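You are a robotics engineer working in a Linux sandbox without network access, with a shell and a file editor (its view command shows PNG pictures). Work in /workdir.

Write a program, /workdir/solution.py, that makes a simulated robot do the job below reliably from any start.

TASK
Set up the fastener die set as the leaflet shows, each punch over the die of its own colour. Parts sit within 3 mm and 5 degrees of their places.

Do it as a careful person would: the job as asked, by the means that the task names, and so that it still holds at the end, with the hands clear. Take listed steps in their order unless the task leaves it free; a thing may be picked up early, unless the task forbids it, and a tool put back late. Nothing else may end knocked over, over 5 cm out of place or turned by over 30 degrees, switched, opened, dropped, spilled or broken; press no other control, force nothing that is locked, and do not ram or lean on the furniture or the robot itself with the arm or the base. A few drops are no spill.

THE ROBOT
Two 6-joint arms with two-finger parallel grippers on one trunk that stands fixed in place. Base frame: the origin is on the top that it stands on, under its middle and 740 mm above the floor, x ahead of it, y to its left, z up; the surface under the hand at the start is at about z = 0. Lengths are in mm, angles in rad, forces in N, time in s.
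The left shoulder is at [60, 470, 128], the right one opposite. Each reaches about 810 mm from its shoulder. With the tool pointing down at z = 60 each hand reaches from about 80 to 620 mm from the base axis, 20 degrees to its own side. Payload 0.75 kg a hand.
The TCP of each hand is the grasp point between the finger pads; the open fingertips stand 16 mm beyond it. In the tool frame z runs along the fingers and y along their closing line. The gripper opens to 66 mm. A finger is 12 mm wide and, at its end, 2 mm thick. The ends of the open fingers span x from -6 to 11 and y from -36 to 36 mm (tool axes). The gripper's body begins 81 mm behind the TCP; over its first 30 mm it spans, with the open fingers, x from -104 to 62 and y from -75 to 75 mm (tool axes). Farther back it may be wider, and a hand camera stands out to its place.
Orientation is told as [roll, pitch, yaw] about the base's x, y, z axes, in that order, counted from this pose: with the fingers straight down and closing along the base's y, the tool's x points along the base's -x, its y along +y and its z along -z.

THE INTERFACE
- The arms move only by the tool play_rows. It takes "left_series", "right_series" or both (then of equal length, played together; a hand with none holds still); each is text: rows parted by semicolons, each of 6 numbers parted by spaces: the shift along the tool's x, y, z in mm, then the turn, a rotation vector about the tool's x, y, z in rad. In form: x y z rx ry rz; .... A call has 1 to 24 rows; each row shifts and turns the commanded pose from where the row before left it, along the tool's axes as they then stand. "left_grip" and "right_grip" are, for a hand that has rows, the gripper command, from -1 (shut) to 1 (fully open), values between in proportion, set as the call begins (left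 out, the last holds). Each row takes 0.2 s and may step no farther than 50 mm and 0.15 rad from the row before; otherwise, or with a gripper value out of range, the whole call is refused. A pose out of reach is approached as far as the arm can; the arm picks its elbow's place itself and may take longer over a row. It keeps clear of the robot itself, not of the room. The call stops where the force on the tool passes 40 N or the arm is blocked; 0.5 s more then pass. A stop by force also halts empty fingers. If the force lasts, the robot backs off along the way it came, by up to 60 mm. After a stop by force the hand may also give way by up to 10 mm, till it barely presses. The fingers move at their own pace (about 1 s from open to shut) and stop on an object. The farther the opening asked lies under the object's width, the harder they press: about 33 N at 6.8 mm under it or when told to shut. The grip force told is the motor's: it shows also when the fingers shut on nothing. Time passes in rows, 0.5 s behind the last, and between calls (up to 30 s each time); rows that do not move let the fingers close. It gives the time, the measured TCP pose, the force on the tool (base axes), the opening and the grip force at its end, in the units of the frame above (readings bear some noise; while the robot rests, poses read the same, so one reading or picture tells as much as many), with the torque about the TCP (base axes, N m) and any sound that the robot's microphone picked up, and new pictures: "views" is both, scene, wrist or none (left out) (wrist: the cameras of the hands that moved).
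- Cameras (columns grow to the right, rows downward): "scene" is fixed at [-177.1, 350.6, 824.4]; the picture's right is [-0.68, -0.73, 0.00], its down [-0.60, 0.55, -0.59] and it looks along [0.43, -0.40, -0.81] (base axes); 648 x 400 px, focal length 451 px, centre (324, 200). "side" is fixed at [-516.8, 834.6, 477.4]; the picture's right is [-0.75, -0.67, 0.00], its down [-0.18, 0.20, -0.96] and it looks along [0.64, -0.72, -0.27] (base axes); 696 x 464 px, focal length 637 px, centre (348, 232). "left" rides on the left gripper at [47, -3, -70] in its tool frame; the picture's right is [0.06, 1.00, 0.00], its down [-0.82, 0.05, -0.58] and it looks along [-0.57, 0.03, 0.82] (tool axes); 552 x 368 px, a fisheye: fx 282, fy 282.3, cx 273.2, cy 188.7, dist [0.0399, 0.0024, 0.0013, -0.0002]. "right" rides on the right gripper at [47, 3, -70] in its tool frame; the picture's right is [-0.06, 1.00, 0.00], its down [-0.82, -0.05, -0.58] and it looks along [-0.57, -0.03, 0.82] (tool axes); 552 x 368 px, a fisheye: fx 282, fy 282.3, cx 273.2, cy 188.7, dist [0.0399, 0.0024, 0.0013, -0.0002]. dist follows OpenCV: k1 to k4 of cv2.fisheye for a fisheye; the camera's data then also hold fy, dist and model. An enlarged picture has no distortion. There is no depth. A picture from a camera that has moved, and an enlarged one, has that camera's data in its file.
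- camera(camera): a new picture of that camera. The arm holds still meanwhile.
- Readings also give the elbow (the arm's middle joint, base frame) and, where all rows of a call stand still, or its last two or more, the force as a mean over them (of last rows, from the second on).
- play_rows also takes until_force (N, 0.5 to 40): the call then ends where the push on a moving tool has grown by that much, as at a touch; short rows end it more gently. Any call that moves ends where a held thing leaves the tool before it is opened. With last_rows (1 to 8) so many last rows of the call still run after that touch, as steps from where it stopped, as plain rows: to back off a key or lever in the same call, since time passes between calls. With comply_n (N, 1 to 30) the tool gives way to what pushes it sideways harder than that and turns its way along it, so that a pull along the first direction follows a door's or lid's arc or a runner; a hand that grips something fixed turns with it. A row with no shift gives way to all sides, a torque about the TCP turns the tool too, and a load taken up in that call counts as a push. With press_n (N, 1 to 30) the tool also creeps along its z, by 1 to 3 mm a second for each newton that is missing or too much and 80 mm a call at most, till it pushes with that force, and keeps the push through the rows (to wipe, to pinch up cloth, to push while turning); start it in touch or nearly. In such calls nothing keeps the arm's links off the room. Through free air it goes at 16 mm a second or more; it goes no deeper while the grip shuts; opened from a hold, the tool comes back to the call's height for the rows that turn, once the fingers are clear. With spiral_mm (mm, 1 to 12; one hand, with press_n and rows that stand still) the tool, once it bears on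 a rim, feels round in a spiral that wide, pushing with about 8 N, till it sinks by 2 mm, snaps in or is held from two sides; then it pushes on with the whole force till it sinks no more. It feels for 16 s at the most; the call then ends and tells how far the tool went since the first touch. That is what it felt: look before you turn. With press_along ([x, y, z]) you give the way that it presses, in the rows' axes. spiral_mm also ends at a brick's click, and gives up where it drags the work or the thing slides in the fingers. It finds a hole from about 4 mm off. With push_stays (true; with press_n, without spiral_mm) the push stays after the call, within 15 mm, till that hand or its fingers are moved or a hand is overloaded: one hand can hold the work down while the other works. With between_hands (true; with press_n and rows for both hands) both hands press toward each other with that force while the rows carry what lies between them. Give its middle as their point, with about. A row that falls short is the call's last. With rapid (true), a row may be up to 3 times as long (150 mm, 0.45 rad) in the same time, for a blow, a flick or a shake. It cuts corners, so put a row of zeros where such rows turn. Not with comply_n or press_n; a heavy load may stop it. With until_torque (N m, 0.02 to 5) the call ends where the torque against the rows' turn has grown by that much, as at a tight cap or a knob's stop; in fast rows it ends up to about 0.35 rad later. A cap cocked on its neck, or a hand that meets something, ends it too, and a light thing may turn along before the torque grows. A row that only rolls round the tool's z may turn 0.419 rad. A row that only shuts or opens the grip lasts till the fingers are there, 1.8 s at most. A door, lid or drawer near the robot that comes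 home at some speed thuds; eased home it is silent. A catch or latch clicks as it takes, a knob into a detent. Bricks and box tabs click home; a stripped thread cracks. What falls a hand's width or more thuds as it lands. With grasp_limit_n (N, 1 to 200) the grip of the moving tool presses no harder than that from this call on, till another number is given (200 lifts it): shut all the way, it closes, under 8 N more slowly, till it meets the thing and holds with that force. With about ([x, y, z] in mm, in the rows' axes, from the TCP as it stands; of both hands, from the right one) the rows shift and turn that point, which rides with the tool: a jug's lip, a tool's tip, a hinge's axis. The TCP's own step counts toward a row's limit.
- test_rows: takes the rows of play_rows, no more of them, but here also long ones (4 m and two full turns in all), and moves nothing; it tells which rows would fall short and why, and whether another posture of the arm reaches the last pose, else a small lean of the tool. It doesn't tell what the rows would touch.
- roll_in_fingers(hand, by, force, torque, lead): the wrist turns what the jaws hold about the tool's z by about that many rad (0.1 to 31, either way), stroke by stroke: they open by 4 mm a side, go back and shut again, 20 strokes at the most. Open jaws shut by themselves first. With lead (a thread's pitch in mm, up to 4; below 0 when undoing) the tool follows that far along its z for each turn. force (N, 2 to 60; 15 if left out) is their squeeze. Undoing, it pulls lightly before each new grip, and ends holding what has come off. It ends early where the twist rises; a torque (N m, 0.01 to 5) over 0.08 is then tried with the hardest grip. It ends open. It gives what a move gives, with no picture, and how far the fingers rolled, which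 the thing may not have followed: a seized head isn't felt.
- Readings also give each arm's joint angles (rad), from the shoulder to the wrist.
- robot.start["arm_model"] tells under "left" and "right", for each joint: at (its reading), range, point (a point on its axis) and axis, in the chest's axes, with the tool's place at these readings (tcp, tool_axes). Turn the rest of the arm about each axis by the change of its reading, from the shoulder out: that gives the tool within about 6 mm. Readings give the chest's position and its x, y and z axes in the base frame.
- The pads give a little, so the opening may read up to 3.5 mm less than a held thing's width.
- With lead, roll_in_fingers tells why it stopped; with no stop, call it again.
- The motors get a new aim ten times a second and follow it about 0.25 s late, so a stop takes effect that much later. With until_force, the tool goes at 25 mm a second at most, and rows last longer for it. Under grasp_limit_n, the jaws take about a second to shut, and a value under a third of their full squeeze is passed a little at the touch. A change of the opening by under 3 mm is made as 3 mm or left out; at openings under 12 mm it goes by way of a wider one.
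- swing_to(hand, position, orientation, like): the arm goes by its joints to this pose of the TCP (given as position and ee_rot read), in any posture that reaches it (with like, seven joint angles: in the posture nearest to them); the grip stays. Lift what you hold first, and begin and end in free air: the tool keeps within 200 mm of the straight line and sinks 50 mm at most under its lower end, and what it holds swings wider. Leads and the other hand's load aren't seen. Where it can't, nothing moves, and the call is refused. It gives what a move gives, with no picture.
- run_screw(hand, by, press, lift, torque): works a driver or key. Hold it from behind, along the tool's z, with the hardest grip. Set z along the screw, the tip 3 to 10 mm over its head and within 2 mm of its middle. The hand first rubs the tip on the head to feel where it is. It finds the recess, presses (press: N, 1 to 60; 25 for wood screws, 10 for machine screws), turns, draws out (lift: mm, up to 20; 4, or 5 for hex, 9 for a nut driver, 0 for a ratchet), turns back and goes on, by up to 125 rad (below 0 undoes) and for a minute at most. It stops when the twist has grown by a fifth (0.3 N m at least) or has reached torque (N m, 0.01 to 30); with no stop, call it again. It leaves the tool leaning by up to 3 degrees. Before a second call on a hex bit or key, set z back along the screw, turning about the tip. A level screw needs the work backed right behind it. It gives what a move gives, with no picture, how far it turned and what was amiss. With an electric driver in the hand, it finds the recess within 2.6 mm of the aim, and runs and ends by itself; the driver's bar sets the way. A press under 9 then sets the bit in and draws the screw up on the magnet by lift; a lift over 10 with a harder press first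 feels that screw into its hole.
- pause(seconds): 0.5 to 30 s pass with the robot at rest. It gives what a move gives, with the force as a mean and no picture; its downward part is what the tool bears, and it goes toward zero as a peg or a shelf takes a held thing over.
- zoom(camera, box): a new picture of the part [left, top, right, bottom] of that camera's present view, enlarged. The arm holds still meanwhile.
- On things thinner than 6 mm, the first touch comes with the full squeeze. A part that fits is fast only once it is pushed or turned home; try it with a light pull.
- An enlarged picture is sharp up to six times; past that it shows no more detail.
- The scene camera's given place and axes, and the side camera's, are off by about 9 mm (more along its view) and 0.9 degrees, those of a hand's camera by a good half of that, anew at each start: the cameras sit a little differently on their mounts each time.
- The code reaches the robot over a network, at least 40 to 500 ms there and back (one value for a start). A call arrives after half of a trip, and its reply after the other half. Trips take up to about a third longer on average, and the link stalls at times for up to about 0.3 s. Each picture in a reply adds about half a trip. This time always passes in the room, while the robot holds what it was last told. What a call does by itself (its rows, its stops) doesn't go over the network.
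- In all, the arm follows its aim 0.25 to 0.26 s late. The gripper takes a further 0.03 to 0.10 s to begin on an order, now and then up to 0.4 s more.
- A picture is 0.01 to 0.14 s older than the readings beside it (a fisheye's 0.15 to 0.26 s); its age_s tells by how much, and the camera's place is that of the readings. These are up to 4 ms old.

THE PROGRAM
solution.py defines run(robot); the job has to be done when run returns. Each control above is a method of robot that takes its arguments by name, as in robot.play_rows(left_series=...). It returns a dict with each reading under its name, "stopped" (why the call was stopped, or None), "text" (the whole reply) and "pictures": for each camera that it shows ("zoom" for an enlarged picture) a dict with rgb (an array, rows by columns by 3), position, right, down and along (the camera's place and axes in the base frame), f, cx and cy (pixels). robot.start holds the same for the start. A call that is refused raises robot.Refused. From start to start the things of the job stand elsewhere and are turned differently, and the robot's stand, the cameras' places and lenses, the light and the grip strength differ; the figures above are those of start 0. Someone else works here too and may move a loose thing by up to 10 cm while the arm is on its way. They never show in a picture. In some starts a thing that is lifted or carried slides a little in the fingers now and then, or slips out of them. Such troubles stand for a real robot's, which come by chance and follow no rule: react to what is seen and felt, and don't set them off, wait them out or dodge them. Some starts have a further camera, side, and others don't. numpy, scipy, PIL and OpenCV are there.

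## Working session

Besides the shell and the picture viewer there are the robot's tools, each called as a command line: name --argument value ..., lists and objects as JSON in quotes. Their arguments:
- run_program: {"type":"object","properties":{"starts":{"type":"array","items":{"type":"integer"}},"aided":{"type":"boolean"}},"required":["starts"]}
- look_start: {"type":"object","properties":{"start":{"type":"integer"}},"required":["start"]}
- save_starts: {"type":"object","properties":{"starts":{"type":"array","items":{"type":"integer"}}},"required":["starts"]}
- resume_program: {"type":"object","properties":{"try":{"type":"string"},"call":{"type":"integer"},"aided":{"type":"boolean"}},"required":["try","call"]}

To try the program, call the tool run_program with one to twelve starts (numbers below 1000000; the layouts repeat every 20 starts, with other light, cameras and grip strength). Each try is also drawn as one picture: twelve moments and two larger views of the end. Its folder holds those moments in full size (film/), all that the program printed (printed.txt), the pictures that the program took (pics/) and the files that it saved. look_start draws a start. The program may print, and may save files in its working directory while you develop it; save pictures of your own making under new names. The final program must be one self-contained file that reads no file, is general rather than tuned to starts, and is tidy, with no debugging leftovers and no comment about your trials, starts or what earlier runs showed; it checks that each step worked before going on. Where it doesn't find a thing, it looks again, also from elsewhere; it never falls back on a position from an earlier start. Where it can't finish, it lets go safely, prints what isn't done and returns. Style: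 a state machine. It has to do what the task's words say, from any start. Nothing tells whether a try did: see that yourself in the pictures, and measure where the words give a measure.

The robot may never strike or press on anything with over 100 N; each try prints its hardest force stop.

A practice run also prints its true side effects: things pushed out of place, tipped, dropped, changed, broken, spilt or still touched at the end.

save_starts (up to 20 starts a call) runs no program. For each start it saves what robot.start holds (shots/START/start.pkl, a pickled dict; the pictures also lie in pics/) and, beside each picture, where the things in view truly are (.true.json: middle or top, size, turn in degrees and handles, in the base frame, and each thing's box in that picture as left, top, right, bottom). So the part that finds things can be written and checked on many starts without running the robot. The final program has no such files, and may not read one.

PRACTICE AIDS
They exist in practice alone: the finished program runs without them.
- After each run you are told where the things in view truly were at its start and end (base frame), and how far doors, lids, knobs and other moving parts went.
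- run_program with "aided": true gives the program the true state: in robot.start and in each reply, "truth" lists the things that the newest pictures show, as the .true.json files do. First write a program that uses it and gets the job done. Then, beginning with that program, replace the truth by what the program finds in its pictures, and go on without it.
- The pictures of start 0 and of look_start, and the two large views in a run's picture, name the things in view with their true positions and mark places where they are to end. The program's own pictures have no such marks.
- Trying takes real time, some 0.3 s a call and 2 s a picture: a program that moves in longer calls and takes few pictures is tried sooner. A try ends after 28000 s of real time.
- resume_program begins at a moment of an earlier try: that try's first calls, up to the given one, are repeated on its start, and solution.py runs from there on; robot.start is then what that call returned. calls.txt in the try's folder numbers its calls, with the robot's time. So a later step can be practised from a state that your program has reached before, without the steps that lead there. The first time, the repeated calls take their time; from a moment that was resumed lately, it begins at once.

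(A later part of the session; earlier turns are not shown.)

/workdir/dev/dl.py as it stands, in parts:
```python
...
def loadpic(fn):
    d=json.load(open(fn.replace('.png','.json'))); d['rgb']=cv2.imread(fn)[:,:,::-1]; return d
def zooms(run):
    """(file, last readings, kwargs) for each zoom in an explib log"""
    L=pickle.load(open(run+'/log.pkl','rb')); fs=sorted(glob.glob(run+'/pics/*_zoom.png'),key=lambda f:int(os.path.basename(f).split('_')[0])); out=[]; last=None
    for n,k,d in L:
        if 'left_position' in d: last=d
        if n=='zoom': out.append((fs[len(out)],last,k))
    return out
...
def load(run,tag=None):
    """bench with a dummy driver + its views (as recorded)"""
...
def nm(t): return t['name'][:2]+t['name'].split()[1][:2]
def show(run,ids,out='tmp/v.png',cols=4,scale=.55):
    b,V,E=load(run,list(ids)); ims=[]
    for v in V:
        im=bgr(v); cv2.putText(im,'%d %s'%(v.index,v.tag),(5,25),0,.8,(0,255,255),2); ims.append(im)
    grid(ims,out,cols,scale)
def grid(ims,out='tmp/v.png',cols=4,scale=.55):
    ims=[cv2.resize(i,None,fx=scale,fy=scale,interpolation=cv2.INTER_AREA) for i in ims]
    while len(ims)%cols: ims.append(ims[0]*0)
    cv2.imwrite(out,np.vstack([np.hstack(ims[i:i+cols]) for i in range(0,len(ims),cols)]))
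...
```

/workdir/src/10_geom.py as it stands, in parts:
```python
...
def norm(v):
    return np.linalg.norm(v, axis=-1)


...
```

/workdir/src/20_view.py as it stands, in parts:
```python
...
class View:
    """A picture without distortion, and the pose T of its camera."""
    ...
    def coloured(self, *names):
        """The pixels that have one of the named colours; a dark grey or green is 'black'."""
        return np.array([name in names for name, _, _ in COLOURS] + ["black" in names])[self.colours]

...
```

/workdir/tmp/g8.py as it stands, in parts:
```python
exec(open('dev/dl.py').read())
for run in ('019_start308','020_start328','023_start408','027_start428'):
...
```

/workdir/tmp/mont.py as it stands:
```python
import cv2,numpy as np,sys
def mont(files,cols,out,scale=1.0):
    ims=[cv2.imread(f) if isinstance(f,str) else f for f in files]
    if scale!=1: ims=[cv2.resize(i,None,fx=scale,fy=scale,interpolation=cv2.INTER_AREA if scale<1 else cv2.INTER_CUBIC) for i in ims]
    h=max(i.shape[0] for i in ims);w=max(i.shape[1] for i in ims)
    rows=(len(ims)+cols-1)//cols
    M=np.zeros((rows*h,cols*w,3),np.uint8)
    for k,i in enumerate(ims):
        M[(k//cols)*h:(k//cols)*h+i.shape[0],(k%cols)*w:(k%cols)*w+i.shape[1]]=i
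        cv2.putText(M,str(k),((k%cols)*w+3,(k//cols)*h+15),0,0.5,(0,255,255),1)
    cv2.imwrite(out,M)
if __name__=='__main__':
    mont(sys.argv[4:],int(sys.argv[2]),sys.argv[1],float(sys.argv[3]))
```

run_program --starts '[7005,7006,7007,7008,7009]'

```text
start 7005: the program ran to its end; ended at 962 s after 571 calls; force stops 0; side effects: none; picture: runs/030_start7005/film.png
truly, at the start (base frame, mm): snap die middle [321.0, -127.0, 12.0], turned 91.0 degrees; snap punch middle [144.0, -202.0, 19.0], turned 119.0 degrees; eyelet die middle [373.0, -87.0, 12.0], turned 10.0 degrees; eyelet punch middle [317.0, -199.0, 19.0], turned -153.0 degrees; rivet die middle [191.0, 350.0, 12.0], turned 99.0 degrees; rivet punch middle [150.0, -126.0, 19.0], turned 150.0 degrees; die spring middle [337.0, 56.0, 20.0], turned 70.0 degrees; die spring middle [216.0, 172.0, 20.0], turned 178.0 degrees; punch plate middle [225.0, -387.0, 16.0], turned 86.0 degrees; punch holder middle [300.0, -290.0, 17.0], turned -90.0 degrees; leaflet middle [542.0, -144.0, 133.0], turned -81.0 degrees; plate rest middle [186.0, -350.0, 6.0], turned -90.0 degrees
truly, at the end (base frame, mm): snap die middle [210.0, -26.0, 24.0], turned 126.0 degrees; snap punch middle [210.0, -25.0, 72.0], turned 122.0 degrees; eyelet die middle [210.0, -60.0, 24.0], turned 36.0 degrees; eyelet punch middle [210.0, -59.0, 72.0], turned -134.0 degrees; rivet die middle [210.0, -94.0, 24.0], turned -81.0 degrees; rivet punch middle [210.0, -93.0, 72.0], turned -132.0 degrees; die spring middle [210.0, -128.0, 42.0], turned 128.0 degrees; die spring middle [210.0, 8.0, 42.0], turned 170.0 degrees; punch plate middle [210.0, -60.0, 69.0], turned 90.0 degrees; punch holder middle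 [300.0, -290.0, 17.0], turned -90.0 degrees; plate rest middle [186.0, -350.0, 6.0], turned -91.0 degrees
The die set is set up.

start 7006: the program ran to its end; ended at 1907 s after 1336 calls; force stops 0; side effects: none; picture: runs/030_start7006/film.png
truly, at the start (base frame, mm): snap die middle [152.0, 231.0, 12.0], turned -70.0 degrees; snap punch middle [331.0, -458.0, 19.0], turned 84.0 degrees; eyelet die middle [446.0, -166.0, 12.0], turned 82.0 degrees; eyelet punch middle [246.0, -262.0, 31.0], turned 29.0 degrees; rivet die middle [143.0, -56.0, 12.0], turned 148.0 degrees; rivet punch middle [358.0, -281.0, 19.0], turned 145.0 degrees; die spring middle [229.0, -119.0, 20.0], turned 79.0 degrees; die spring middle [185.0, 56.0, 20.0], turned 160.0 degrees; punch plate middle [232.0, -318.0, 7.0], turned -42.0 degrees; plate rest middle [368.0, -368.0, 6.0], turned -45.0 degrees; punch holder middle [417.0, -276.0, 17.0], turned -45.0 degrees; leaflet middle [673.0, 305.0, 133.0], turned 135.0 degrees; leaflet middle [385.0, 108.0, 133.0], turned -45.0 degrees; reel cheek middle [693.0, 608.0, 9.0], turned 135.0 degrees
truly, at the end (base frame, mm): snap die middle [167.0, -152.0, 24.0], turned -35.0 degrees; snap punch middle [167.0, -152.0, 72.0], turned 68.0 degrees; eyelet die middle [191.0, -176.0, 24.0], turned 32.0 degrees; eyelet punch middle [191.0, -177.0, 72.0], turned -108.0 degrees; rivet die middle [215.0, -201.0, 24.0], turned 51.0 degrees; rivet punch middle [214.0, -201.0, 72.0], turned 56.0 degrees; die spring middle [239.0, -225.0, 42.0], turned 108.0 degrees; die spring middle [143.0, -128.0, 42.0], turned -168.0 degrees; punch plate middle [191.0, -177.0, 69.0], turned 135.0 degrees; plate rest middle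 [368.0, -368.0, 6.0], turned -45.0 degrees; punch holder middle [417.0, -276.0, 17.0], turned -45.0 degrees; leaflet middle [385.0, 108.0, 133.0], turned -45.0 degrees
INSERT: the rivet punch did not slide into its seat
The punch plate is not in its seat any more.
The snap punch is not in its seat any more.
The eyelet punch is not in its seat any more.
The die set is set up.

start 7007: the program ran to its end; ended at 998 s after 621 calls; force stops 0; side effects: none; picture: runs/030_start7007/film.png
truly, at the start (base frame, mm): snap die middle [112.0, -32.0, 12.0], turned 77.0 degrees; snap punch middle [169.0, -327.0, 19.0], turned -136.0 degrees; eyelet die middle [360.0, 117.0, 12.0], turned -174.0 degrees; eyelet punch middle [313.0, -295.0, 19.0], turned -105.0 degrees; rivet die middle [253.0, 201.0, 12.0], turned 163.0 degrees; rivet punch middle [290.0, -382.0, 19.0], turned 66.0 degrees; die spring middle [316.0, 134.0, 20.0], turned 30.0 degrees; die spring middle [330.0, 75.0, 20.0], turned -78.0 degrees; punch plate middle [192.0, -256.0, 13.0], turned -170.0 degrees; leaflet middle [566.0, -64.0, 133.0], turned -83.0 degrees; punch holder middle [350.0, -340.0, 17.0], turned -90.0 degrees; plate rest middle [247.0, -373.0, 6.0], turned -89.0 degrees
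truly, at the end (base frame, mm): snap die middle [260.0, -76.0, 24.0], turned 132.0 degrees; snap punch middle [260.0, -77.0, 72.0], turned -106.0 degrees; eyelet die middle [260.0, -110.0, 24.0], turned 86.0 degrees; eyelet punch middle [260.0, -110.0, 72.0], turned 161.0 degrees; rivet die middle [260.0, -144.0, 24.0], turned -31.0 degrees; rivet punch middle [260.0, -144.0, 72.0], turned -21.0 degrees; die spring middle [260.0, -42.0, 42.0], turned 12.0 degrees; die spring middle [260.0, -178.0, 42.0], turned 166.0 degrees; punch plate middle [260.0, -110.0, 69.0], turned -90.0 degrees; punch holder middle [350.0, -340.0, 17.0], turned -90.0 degrees; plate rest middle [247.0, -373.0, 6.0], turned -89.0 degrees
The die set is set up.

start 7008: the program ran to its end; ended at 1392 s after 930 calls; force stops 0; side effects: none; picture: runs/030_start7008/film.png
truly, at the start (base frame, mm): snap die middle [34.0, 100.0, 12.0], turned 111.0 degrees; snap punch middle [53.0, -350.0, 19.0], turned -123.0 degrees; eyelet die middle [284.0, 34.0, 12.0], turned 146.0 degrees; eyelet punch middle [110.0, 23.0, 31.0], turned 100.0 degrees; rivet die middle [163.0, 244.0, 12.0], turned -13.0 degrees; rivet punch middle [181.0, -4.0, 19.0], turned -22.0 degrees; die spring middle [163.0, 168.0, 20.0], turned -33.0 degrees; die spring middle [-47.0, 163.0, 20.0], turned 10.0 degrees; punch plate middle [69.0, -119.0, 18.0], turned -19.0 degrees; punch holder middle [200.0, -240.0, 17.0], turned -90.0 degrees; leaflet middle [434.0, -83.0, 133.0], turned -96.0 degrees; plate rest middle [100.0, -270.0, 6.0], turned -90.0 degrees
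truly, at the end (base frame, mm): snap die middle [110.0, 24.0, 24.0], turned -145.0 degrees; snap punch middle [110.0, 24.0, 72.0], turned -124.0 degrees; eyelet die middle [110.0, -10.0, 24.0], turned 147.0 degrees; eyelet punch middle [110.0, -9.0, 72.0], turned 101.0 degrees; rivet die middle [110.0, -44.0, 24.0], turned -39.0 degrees; rivet punch middle [110.0, -43.0, 72.0], turned -11.0 degrees; die spring middle [110.0, -78.0, 42.0], turned -167.0 degrees; die spring middle [110.0, 58.0, 42.0], turned 49.0 degrees; punch plate middle [110.0, -10.0, 69.0], turned 90.0 degrees; punch holder middle [200.0, -240.0, 17.0], turned -90.0 degrees; plate rest middle [100.0, -270.0, 6.0], turned -90.0 degrees
APPROACH: the snap die is not where it was
No way found so far to bring the punch plate to its seat.
No way found so far to bring the snap punch to its seat.
No way found so far to bring the snap punch to its seat.
No way found so far to bring the snap punch to its seat.
The die set is set up.

start 7009: the program ran to its end; ended at 930 s after 568 calls; force stops 0; side effects: none; picture: runs/030_start7009/film.png
truly, at the start (base frame, mm): snap die middle [466.0, -65.0, 12.0], turned -154.0 degrees; snap punch middle [310.0, -180.0, 19.0], turned 45.0 degrees; eyelet die middle [378.0, -16.0, 12.0], turned 161.0 degrees; eyelet punch middle [369.0, 57.0, 19.0], turned 27.0 degrees; rivet die middle [437.0, 36.0, 12.0], turned -93.0 degrees; rivet punch middle [447.0, -119.0, 19.0], turned -24.0 degrees; die spring middle [428.0, 148.0, 20.0], turned -159.0 degrees; die spring middle [227.0, 96.0, 20.0], turned 150.0 degrees; punch plate middle [237.0, -305.0, 14.0], turned -39.0 degrees; punch holder middle [400.0, -290.0, 17.0], turned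 -90.0 degrees; plate rest middle [290.0, -318.0, 6.0], turned -84.0 degrees; leaflet middle [623.0, -45.0, 133.0], turned -93.0 degrees
truly, at the end (base frame, mm): snap die middle [310.0, -26.0, 24.0], turned -121.0 degrees; snap punch middle [311.0, -26.0, 72.0], turned 23.0 degrees; eyelet die middle [310.0, -60.0, 24.0], turned -163.0 degrees; eyelet punch middle [311.0, -60.0, 72.0], turned 48.0 degrees; rivet die middle [310.0, -94.0, 24.0], turned 147.0 degrees; rivet punch middle [310.0, -94.0, 72.0], turned 6.0 degrees; die spring middle [310.0, 8.0, 42.0], turned 179.0 degrees; die spring middle [310.0, -128.0, 42.0], turned 128.0 degrees; punch plate middle [310.0, -60.0, 69.0], turned -90.0 degrees; plate rest middle [290.0, -318.0, 6.0], turned -84.0 degrees; punch holder middle [400.0, -290.0, 17.0], turned -90.0 degrees
The die set is set up.
```

```bash
cd /workdir; cat > tmp/fin.py <<'EOF'
exec(open('dev/dl.py').read())
ims=[]
for r in sys.argv[1:]:
    fs=sorted(glob.glob(r+'/pics/*_zoom.png'),key=lambda f:int(os.path.basename(f).split('_')[0]))
    J=[json.load(open(f.replace('.png','.json'))) for f in fs]
    hit=lambda d:np.array(d['position'])+np.array(d['along'])*(55-d['position'][2])/d['along'][2]
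    c=np.mean([hit(d) for d in J[-3:]],0); cand=[]
    for f,d in list(zip(fs,J))[::-1]:
        if d['position'][2]>240 and norm(hit(d)-c)<45 and len(cand)<3:
            v=View(loadpic(f))
            if v.coloured('red')[150:-150,150:-150].mean()<.03 and v.coloured('blue').mean()>.004: cand.append((d['along'][2],f))
    for f in (min(cand)[1],fs[-1]):
        im=cv2.imread(f); h,w=im.shape[:2]; im=cv2.resize(im[h//8:-h//8,w//8:-w//8],(320,320),interpolation=cv2.INTER_AREA); cv2.putText(im,r[-4:],(5,20),0,.6,(0,255,255),2); ims.append(im)
grid(ims,'tmp/v.png',4,1)
EOF
python tmp/fin.py runs/029* runs/030*
```

```text
Traceback (most recent call last):
  File "/workdir/tmp/fin.py", line 12, in <module>
    for f in (min(cand)[1],fs[-1]):
              ~~~^^^^^^
ValueError: min() iterable argument is empty
```

View /workdir/tmp/v.png

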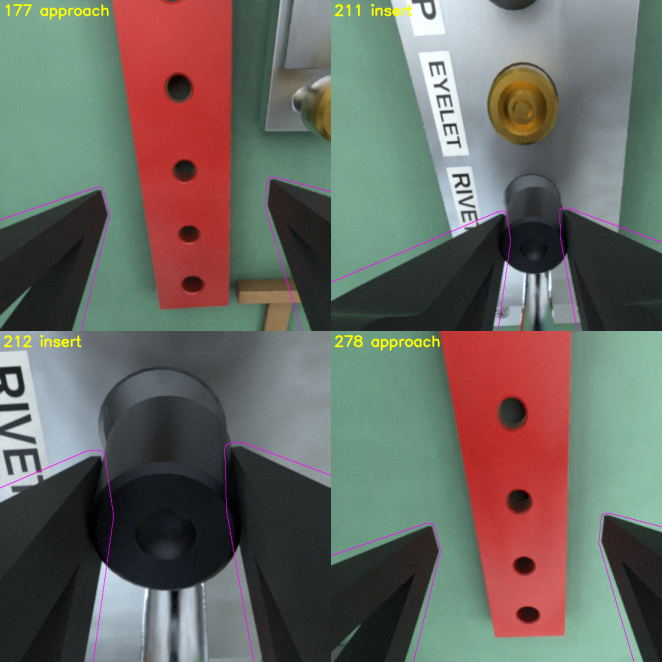

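```bash
cd /workdir; r=runs/030_start7006; ls $r; ls $r/pics | wc -l; ls $r/pics | tail -4; sed -n '1,2p;560,563p' $r/calls.txt | cut -c1-200; cat $r/pics/$(ls $r/pics | grep json | tail -1) | head -c 600
```

```text
calls.txt
film
film.png
pics
printed.txt
solution.py
1060
993_zoom.json
993_zoom.png
999_zoom.json
999_zoom.png
1 1.4 s swing_to
2 3.4 s play_rows
560 869.8 s zoom
561 871.2 s swing_to
562 873.0 s play_rows
563 874.1 s pause
{"position": [216.0, 17.3, 254.4], "right": [0.0257, -0.6731, 0.7391], "down": [-0.9977, 0.0291, 0.0612], "along": [-0.0627, -0.739, -0.6708], "f": 682.2, "cx": 274.9, "cy": 154.6, "age_s": 0.247}
```

View /workdir/runs/030_start7006/film.png

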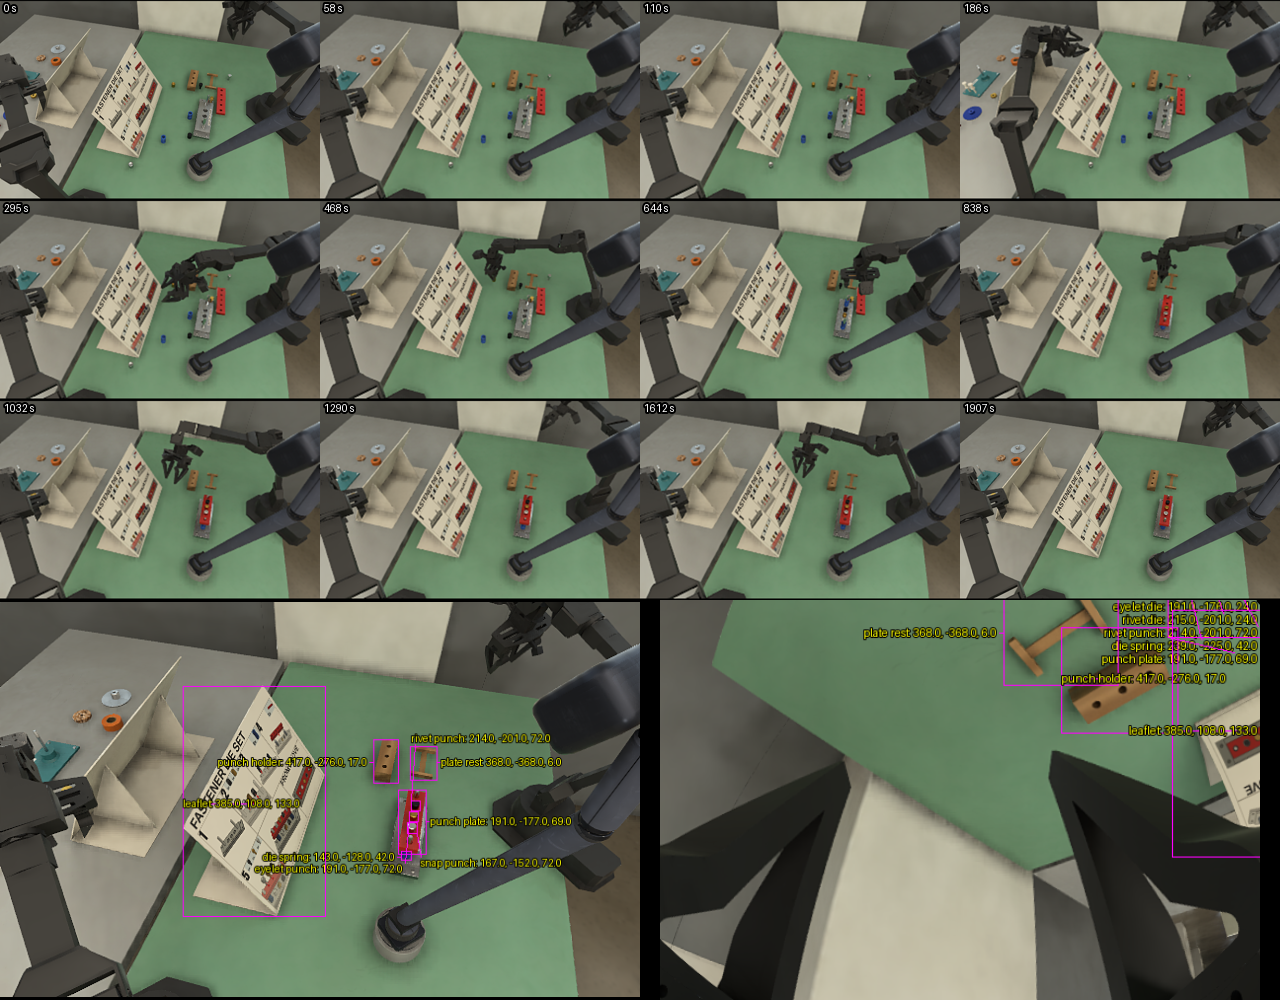

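```bash
cd /workdir && md5sum solution.py && wc -l solution.py src/* && ls
```

```text
5ee65db553d8685faaa1d46fc211d605  solution.py
  2093 solution.py
   107 src/10_geom.py
   269 src/20_view.py
    82 src/25_solids.py
   153 src/30_models.py
   245 src/40_arm.py
   235 src/50_motion.py
   235 src/60_find.py
   321 src/80_bench.py
   187 src/85_plan.py
   259 src/90_job.py
  4186 total
bak
dev
pics
runs
shots
solution.py
src
start0
tmp
5ee65db553d8685faaa1d46fc211d605  solution.py
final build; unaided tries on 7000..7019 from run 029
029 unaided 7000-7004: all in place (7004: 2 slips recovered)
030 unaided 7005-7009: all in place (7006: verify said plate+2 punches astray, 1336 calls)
```

```bash
cd /workdir && cat src/80_bench*
```

```text
# ---------------------------------------------------------------- the bench: what is where

PARKED = np.array([0.0, -0.5, 1.75, 0.0, 1.6, 0.0])
# Until the table is mapped, the leaflet may stand anywhere but at the arms' feet, and walls may begin beside those.
UNEXPLORED = [box((-900, -300, 0), (900, 300, 272), False), box((250, -900, 0), (900, 900, 272), False),
              box((-900, -900, 0), (-150, 900, 272), False),
              box((-900, -905, 0), (900, -605, 900), False), box((-900, 605, 0), (900, 905, 900), False)]
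LOW_AIR = box((-900, -900, 0), (900, 900, 100), False)      # where things may stand that have not been seen yet
LOWEST_AIR = box((-900, -900, 0), (900, 900, 36), False)    # where a part may stand that has been moved since
TABLE_CELLS = np.array(list(itertools.product(range(-270, 631, 60), range(-540, 541, 60), [10])), float)
EYES = np.array(list(itertools.product(range(-200, 601, 100), range(-500, 501, 100), (260, 340, 420, 500))), float)
GAZES = np.array([rot(lean * DEG * heading(yaw * DEG)) @ TOOL_DOWN @ rot(roll * DEG * EZ)
                  for lean in (0, 25, 45) for yaw in range(0, 360 if lean else 1, 60) for roll in range(0, 360, 30)])
STAR = np.vstack([np.eye(3), -np.eye(3)])
# Three pictures take in what a hand's camera sees past the open fingers; these are their corners.
WIDE_PICTURES = np.array([[[-0.85, -0.72, 1], [0.05, -0.1, 1]], [[-0.05, -0.72, 1], [0.85, -0.1, 1]],
                          [[-0.45, -0.4, 1], [0.45, 0.6, 1]]])


def in_sight(eyes, points, solids):
    """Which of the points each eye sees from above, past the solids."""
    toward = unit(eyes[:, None] - points)
    clear = toward[..., 2] > 0.5
    for solid in solids:
        eye, point = np.nonzero(clear & (norm(np.cross(toward, solid.T[:3, 3] - points)) < norm(solid.half)))
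        if solid.opaque and len(eye):
            rays = np.linspace(points[point] + 30 * toward[eye, point], eyes[eye], 25)
            clear[eye, point] = solid.distance(rays).min(0) > 3
    return clear


def lookouts(arm, eyes, points, solids):
    """The postures that put the hand's camera at one of the eyes: each with that eye and the points in sight."""
    cameras = np.tile(np.eye(4), (len(eyes), len(GAZES), 1, 1))
    cameras[..., :3, :3], cameras[..., :3, 3] = GAZES, eyes[:, None]
    q = arm.joints_for(cameras @ inv(arm.mount))
    eye, gaze = np.nonzero(arm.slack(q) > 0.2)
    clear, rays = in_sight(eyes, points, solids)[eye], np.float32(points - eyes[:, None])
    for k, axes in enumerate(np.float32(GAZES)):
        x, y, z = np.moveaxis(rays[eye[gaze == k]] @ axes, -1, 0)
        clear[gaze == k] &= (np.abs(x) < np.where(y < -0.27 * z, 0.8, 0.27) * z) & (y > -0.7 * z) & (y < 0.55 * z)
    return q[eye, gaze], eye, clear


def best_free(arm, q, gains, solids):
    """The index of the most gainful posture that is well clear of everything and can be got to, or None."""
    order = np.argsort(-gains)[:min((gains > 0).sum(), 4000)]
    for first in range(0, len(order), 200):
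        batch = order[first:first + 200]
        for i in batch[arm.room(q[batch], solids, FULL_OPENING).min(1) >= 22][:3]:
            if free_route(arm, q[i], solids, FULL_OPENING, patience=150):
                return i
    return None


def hide(views, solids):
    for view, solid in itertools.product(views, solids):
        view.hide(solid.hull(), 2)


def perches(T, half_length, rows, height):
    """Spots in rows along the top of a thing at T, where a small part is hard to make out from afar."""
    places = itertools.product(np.linspace(-half_length, half_length, 1 + round(half_length / 17)), rows, [height])
    return [] if T is None else list(apply(T, list(places)))


class Bench:
    """Keeps track of the things on the table, and sends the hand cameras to look for them."""

    def __init__(self, driver):
        self.driver, self.arms = driver, driver.arms
        self.parts = parts_in_order()
        self.plate = next(part for part in self.parts if part.shape is PLATE)
        self.base = self.leaflet = self.calibration = None
        self.wood = {}
        self.beyond = UNEXPLORED        # room to keep out of; later only what lies past the table's edges
        self.bare = np.zeros((0, 3))        # places where the table was seen to be free
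        self.leeway = 0.0       # by how much the generous model of the hand may overlap things at a station
        self.working = self.arms[0]
        self.chance = np.random.default_rng(0)

    def robot_solids(self, arm):
        others = [solid for other in self.arms if other is not arm for solid in other.moving_solids(PARKED)]
        return TRUNK + others + [solid for each in self.arms for solid in each.stand_solids()]

    def things(self, without=None):
        """The solids of all that is known to be on the table."""
        known = [(BASE_SOLIDS, self.base), (LEAFLET.solids, self.leaflet)]
        known += [(prop.solids, T) for prop, T in self.wood.items()]
        known += [(part.shape.solids, part.T) for part in self.parts if part is not without]
        return [solid for solids, T in known if T is not None for solid in placed(solids, T)]

    def solids(self, arm, without=None):
        """All that an arm has to keep clear of while the other one is parked."""
        return [TABLE] + self.beyond + self.robot_solids(arm) + self.things(without)

    def park(self, arm):
        if norm(arm.q - PARKED) > 0.1:
            others = [solid for other in self.arms if other is not arm for solid in other.moving_solids(other.q)]
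            self.driver.travel(arm, PARKED, self.solids(arm) + others)

    def go(self, arm, q, opening=FULL_OPENING, air=LOW_AIR):
        for other in self.arms:
            if other is not arm:
                self.park(other)
        self.working = arm
        self.driver.travel(arm, q, self.solids(arm) + [air], opening)

    def look(self, points):
        arm = self.working
        view = self.driver.look(arm, points)
        eye = view.T[:3, 3]
        hide([view], [solid for solid in self.robot_solids(arm) + arm.moving_solids(arm.q)[:1]
                      if solid.distance(eye) < norm(points.mean(0) - eye)])
        return view

    def look_wide(self):
        return [self.look(apply(self.working.tool @ self.working.mount, 2000 * corners)) for corners in WIDE_PICTURES]

    def tour(self, points, wants, least):
        """Take the cameras from one lookout to the next while that shows enough of the points from a new side.
        At each, yield the indices of those points."""
        eyes = EYES + self.chance.uniform(-40, 40, 3) * [1, 1, 0.2]
        solids = {arm: self.solids(arm) + [LOW_AIR] for arm in self.arms}
        options = {arm: lookouts(arm, eyes, points, solids[arm]) for arm in self.arms}
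        toward = unit(eyes[:, None] - points)
        quality = np.clip(450 / norm(eyes[:, None] - points), 0, 1.1) ** 2 * np.clip(5 * toward[..., 2] - 2.4, 0, 1)
        news = np.ones_like(quality)
        while True:
            choices = []
            for arm, (q, eye, sight) in options.items():
                effort = 1 + 0.1 * apart(q, arm.q) + 0.7 * (arm is not self.working)
                gains = (sight * (wants * quality * news)[eye]).sum(1)
                i = best_free(arm, q, (gains > least) * gains / effort, solids[arm])
                if i is not None:
                    choices.append((gains[i] / effort[i], arm, q[i], eye[i], sight[i]))
            if not choices:
                return
            _, arm, q, eye, sight = max(choices, key=lambda choice: choice[0])
            self.go(arm, q)
            yield np.nonzero(sight & (quality[eye] * news[eye] > 0.06))[0]
            news *= np.where(sight, 0.5 * np.clip(norm(toward - toward[eye]) / 0.6, 0, 1) ** 2, 1)

    def look_at_base(self, T):
        return self.look(apply(T, box_corners((-125, -45, 0), (125, 45, 50))))

    def find_base(self):
        for _ in self.tour(TABLE_CELLS, np.exp(-(norm(TABLE_CELLS - 200 * EX) / 250) ** 2), 0.5):
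            greys = [plan_of([view], ["grey"], 15) for view in self.look_wide()]
            grey = np.fmax.reduce(greys)
            for score, T in match_outline(grey, 1 - grey, BASE_SOLIDS[:1], 2):
                if score < 1.5:
                    break
                view = self.look_at_base(T)
                other, fit = sorted((sight_base(view, T), sight_base(view, half_turned(T))), key=lambda fit: fit.score)
                if fit.support > max(0.62, other.support + 0.04) and fit.seen > 0.7:
                    self.base = levelled(fit.T)
                    self.calibration = Calibration(self.arms, self.base)
                    self.learn(view, fit)
                    return

    def learn(self, view, fit):
        self.calibration.add(view.arm, view, fit)
        self.base = self.calibration.base

    def calibrate(self, arm, count):
        """Sight the base from postures that differ as much as may be, until the arm has count sightings."""
        sightings = self.calibration.sightings[arm]
        tried = [q for q, *_ in sightings]
        while len(sightings) < count and len(tried) < count + 3:
            solids = self.solids(arm) + [LOW_AIR]
            q, eye, sight = lookouts(arm, EYES, apply(self.base, box_corners((-95, -25, 30), (95, 25, 50))), solids)
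            unlike = np.min([norm((q - other) * [1, 1, 1, 1, 1, 0.4]) for other in tried], axis=0, initial=2)
            i = best_free(arm, q, sight.all(1) * unlike / norm(EYES[eye] - self.base[:3, 3]), solids)
            if i is None:
                return
            tried.append(q[i])
            self.go(arm, q[i])
            view = self.look_at_base(self.base)
            fit = sight_base(view, self.base)
            if fit.support > 0.58 and fit.seen > 0.5:
                self.learn(view, fit)

    def survey(self, around=None):
        """Wide views of the whole table, or of the surroundings of a point."""
        wants, share = np.ones(len(TABLE_CELLS)), 0.035
        if around is not None:
            wants, share = np.exp(-(norm((TABLE_CELLS - around)[:, :2]) / 150) ** 2), 0.12
        return [view for _ in self.tour(TABLE_CELLS, wants, share * wants.sum()) for view in self.look_wide()]

    def map_table(self, views):
        """Find the leaflet, the table's edges and its free places."""
        fit = find_leaflet(views, self.base)
        if fit.support > 0.33:
            self.leaflet = fit.T
        if self.leaflet is None:
            raise Trouble("the leaflet was not found")
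        hide(views, placed(LEAFLET.solids, self.leaflet))
        room = PLAN_CELL * cv2.distanceTransform(np.uint8(plan_of(views, ["green"], 0) > 0.5), cv2.DIST_L2, 5)
        self.bare = PLAN[::8, ::8][room[::8, ::8] > 50]
        _, patches, sizes, _ = cv2.connectedComponentsWithStats(np.uint8(room > 25))
        table = apply(inv(self.base), PLAN[(room > 25) & (sizes[patches, cv2.CC_STAT_AREA] > 2000)])
        arms = apply(inv(self.base), [point for arm in self.arms for point in (arm.shoulder, *arm.links(PARKED)[1:])])
        edges = [(side, (table @ side).max() + 70, 272) for side in (EY, -EY)]
        ends = [(side, max((table @ side).max(), (arms @ side).max() + 135), 900) for side in (EX, -EX)]
        self.beyond = [Solid(self.base @ pose(side * (start + 1500)), (1500, 1500, height), opaque=False)
                       for side, start, height in edges + ends]

    def close_ups(self, points, outlines):
        """Enlarged views of each outline, from up to three sides."""
        views, wants = [[] for _ in points], np.ones(len(points))
        for shown in self.tour(np.array(points), wants, 0.1):
            for k in shown[wants[shown] > 0]:
                view = self.look(outlines[k])
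                if view.shows(view.project(points[k])):
                    views[k].append(view)
                    wants[k] = len(views[k]) < 3
        return views

    def find_parts(self, views):
        """Look for the parts whose place is unknown: in the wide views, then closely where those show something."""
        plate = self.plate
        hide(views, placed(LEAFLET.solids, self.leaflet))
        if plate.T is None and (T := find_plate(views)) is not None:
            close = self.close_ups([T[:3, 3]], [self.outline(plate, T, 15)])[0]
            if close and (fit := search_plate(close, T)).support > 0.55:
                self.note(plate, fit.T)
        hide(views, [] if plate.T is None else plate.solids())
        for prop in (HOLDER, REST):
            if (fit := find_wood(views, prop)).support > 0.42:
                self.wood[prop] = levelled(fit.T)
                hide(views, placed(prop.solids, fit.T))
        hide(views, self.things())
        spots, plainest = odd_spots(views), len(self.missing()) + 1
        self.examine(spots[:plainest])
        self.examine(perches(self.base, 100, [0], 32) + perches(plate.T, 68, [0], 13) * plate.seated
                     + spots[plainest:14])
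        self.examine(perches(self.base, 100, [-27, 27], 32))
        self.examine(perches(plate.T, 68, [-10, 10], 13) + perches(self.wood.get(HOLDER), 50, [0], 40)
                     + perches(self.wood.get(REST), 50, [-16, 16], 20))

    def missing(self):
        return [part for part in self.parts if part.T is None and part is not self.plate]

    def examine(self, spots):
        """Look closely at the spots for the small parts that are missing: standing at first, then leaning or lying."""
        if not spots or not self.missing():
            return
        sights = list(zip(self.close_ups(spots, [spot + 32 * STAR for spot in spots]), spots))
        for axes, (close, spot) in itertools.product((UPRIGHT, ANY_WAY), sights):
            if close and self.missing() and not self.taken(spot):
                nearest_first = sorted(self.missing(), key=lambda part: norm(self.seat_of(part)[:3, 3] - spot))
                support, part, T = recognise(close, spot, nearest_first, axes)
                least = 0.66 if axes is UPRIGHT else 0.54 if distance_to(self.things(), spot) < 25 else 0.44
                if part and support > least and not self.taken(T[:3, 3]):
                    self.note(part, T)

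    def seat_of(self, part):
        return self.base @ part.seat

    def note(self, part, T):
        part.T, part.seated = T, bool(part.matches(T, self.seat_of(part)))

    def taken(self, point):
        """Whether a small part is known to be at a point."""
        return any(norm((part.T[:3, 3] - point)[:2]) < 13 and abs(part.T[2, 3] - point[2]) < 20
                   for part in self.parts if part.T is not None and part is not self.plate)

    def outline(self, part, T, margin):
        return np.vstack([solid.grown(margin).hull() for solid in part.solids(T)])

    def sight(self, part, T, spreads):
        """Fit a part that should be at T in new pictures from the working hand. The spreads about T are searched
        in turn until a fit is borne out well."""
        best = Fit(T)
        for spread in spreads:
            if best.support < 0.78:
                view = self.look(self.outline(part, T, 5 + 1.5 * norm(spread.T).max()))
                fit = search_near(view, part.shape, T, spread, self.things(part))
                if fit.support > best.support + 0.08 and fit.seen > 0.25:
                    best = Fit(right_way_round([view], part.shape, fit.T), fit.support)
        return best

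    def sight_resting(self, part, T):
        """The pose of a part that should rest at about T, or None if it is not there."""
        upright = abs(T[2, 2]) > 0.999
        fit = self.sight(part, T, [part.shape.spread(T, 2, 0.015 if upright else 0.06), part.shape.spread(T, 5, 0.15)])
        return fit.T if fit.support > (0.55 if upright else 0.47) else None

    def sight_seat(self, part):
        """The seat of the part in the hand, as that hand's camera sees it now."""
        arm, seat = self.working, self.seat_of(part)
        view = self.look(apply(self.base, box_corners((-100, -40, 22), (100, 40, 22))))
        hide([view], [solid.grown(1) for solid in placed(arm.load, arm.tool)])
        spread = [1.0] * 3 + [0.008] * 3
        if part.shape is PUNCH:
            T, model, covers = self.seat_of(self.plate), PLATE.edges, self.things(self.plate)
        else:
            T, model, covers = self.base, base_edges, self.things(part)[len(BASE_SOLIDS):]
        model = unhidden(model, T, covers)
        fit = max((refine([view], model, T, spread, blur) for blur in (1, 2, 3.5)), key=lambda fit: fit.score)
        return fit.T @ inv(T) @ seat if fit.support > 0.45 else seat

    def astray(self):
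        """The parts that count as seated, but that views from three sides do not show in their seats."""
        seated = [part for part in self.parts if part.seated]
        top = apply(self.base, [(0, 0, PLATE_TOP)])
        views = [self.look(apply(self.base, box_corners((-90, -25, 20), (90, 25, 95))))
                 for _ in itertools.islice(self.tour(top + 70 * np.outer([-1, 0, 1], self.base[:3, 0]), 1, 0.1), 3)]
        astray = []
        for part in seated:
            seat = self.seat_of(part)
            model = unhidden(part.shape.edges, seat, self.things(part))
            plain = [view for view in views if view.shows(project_edges(view, model, seat)[1]).sum() > 45]
            if plain:
                fit = fit_each(plain, model, seat, part.shape.spread(seat, 1.5, 0.03), 1.5)
                if fit.support < 0.45 or not part.matches(fit.T, seat):
                    astray.append(part)
        return astray
```

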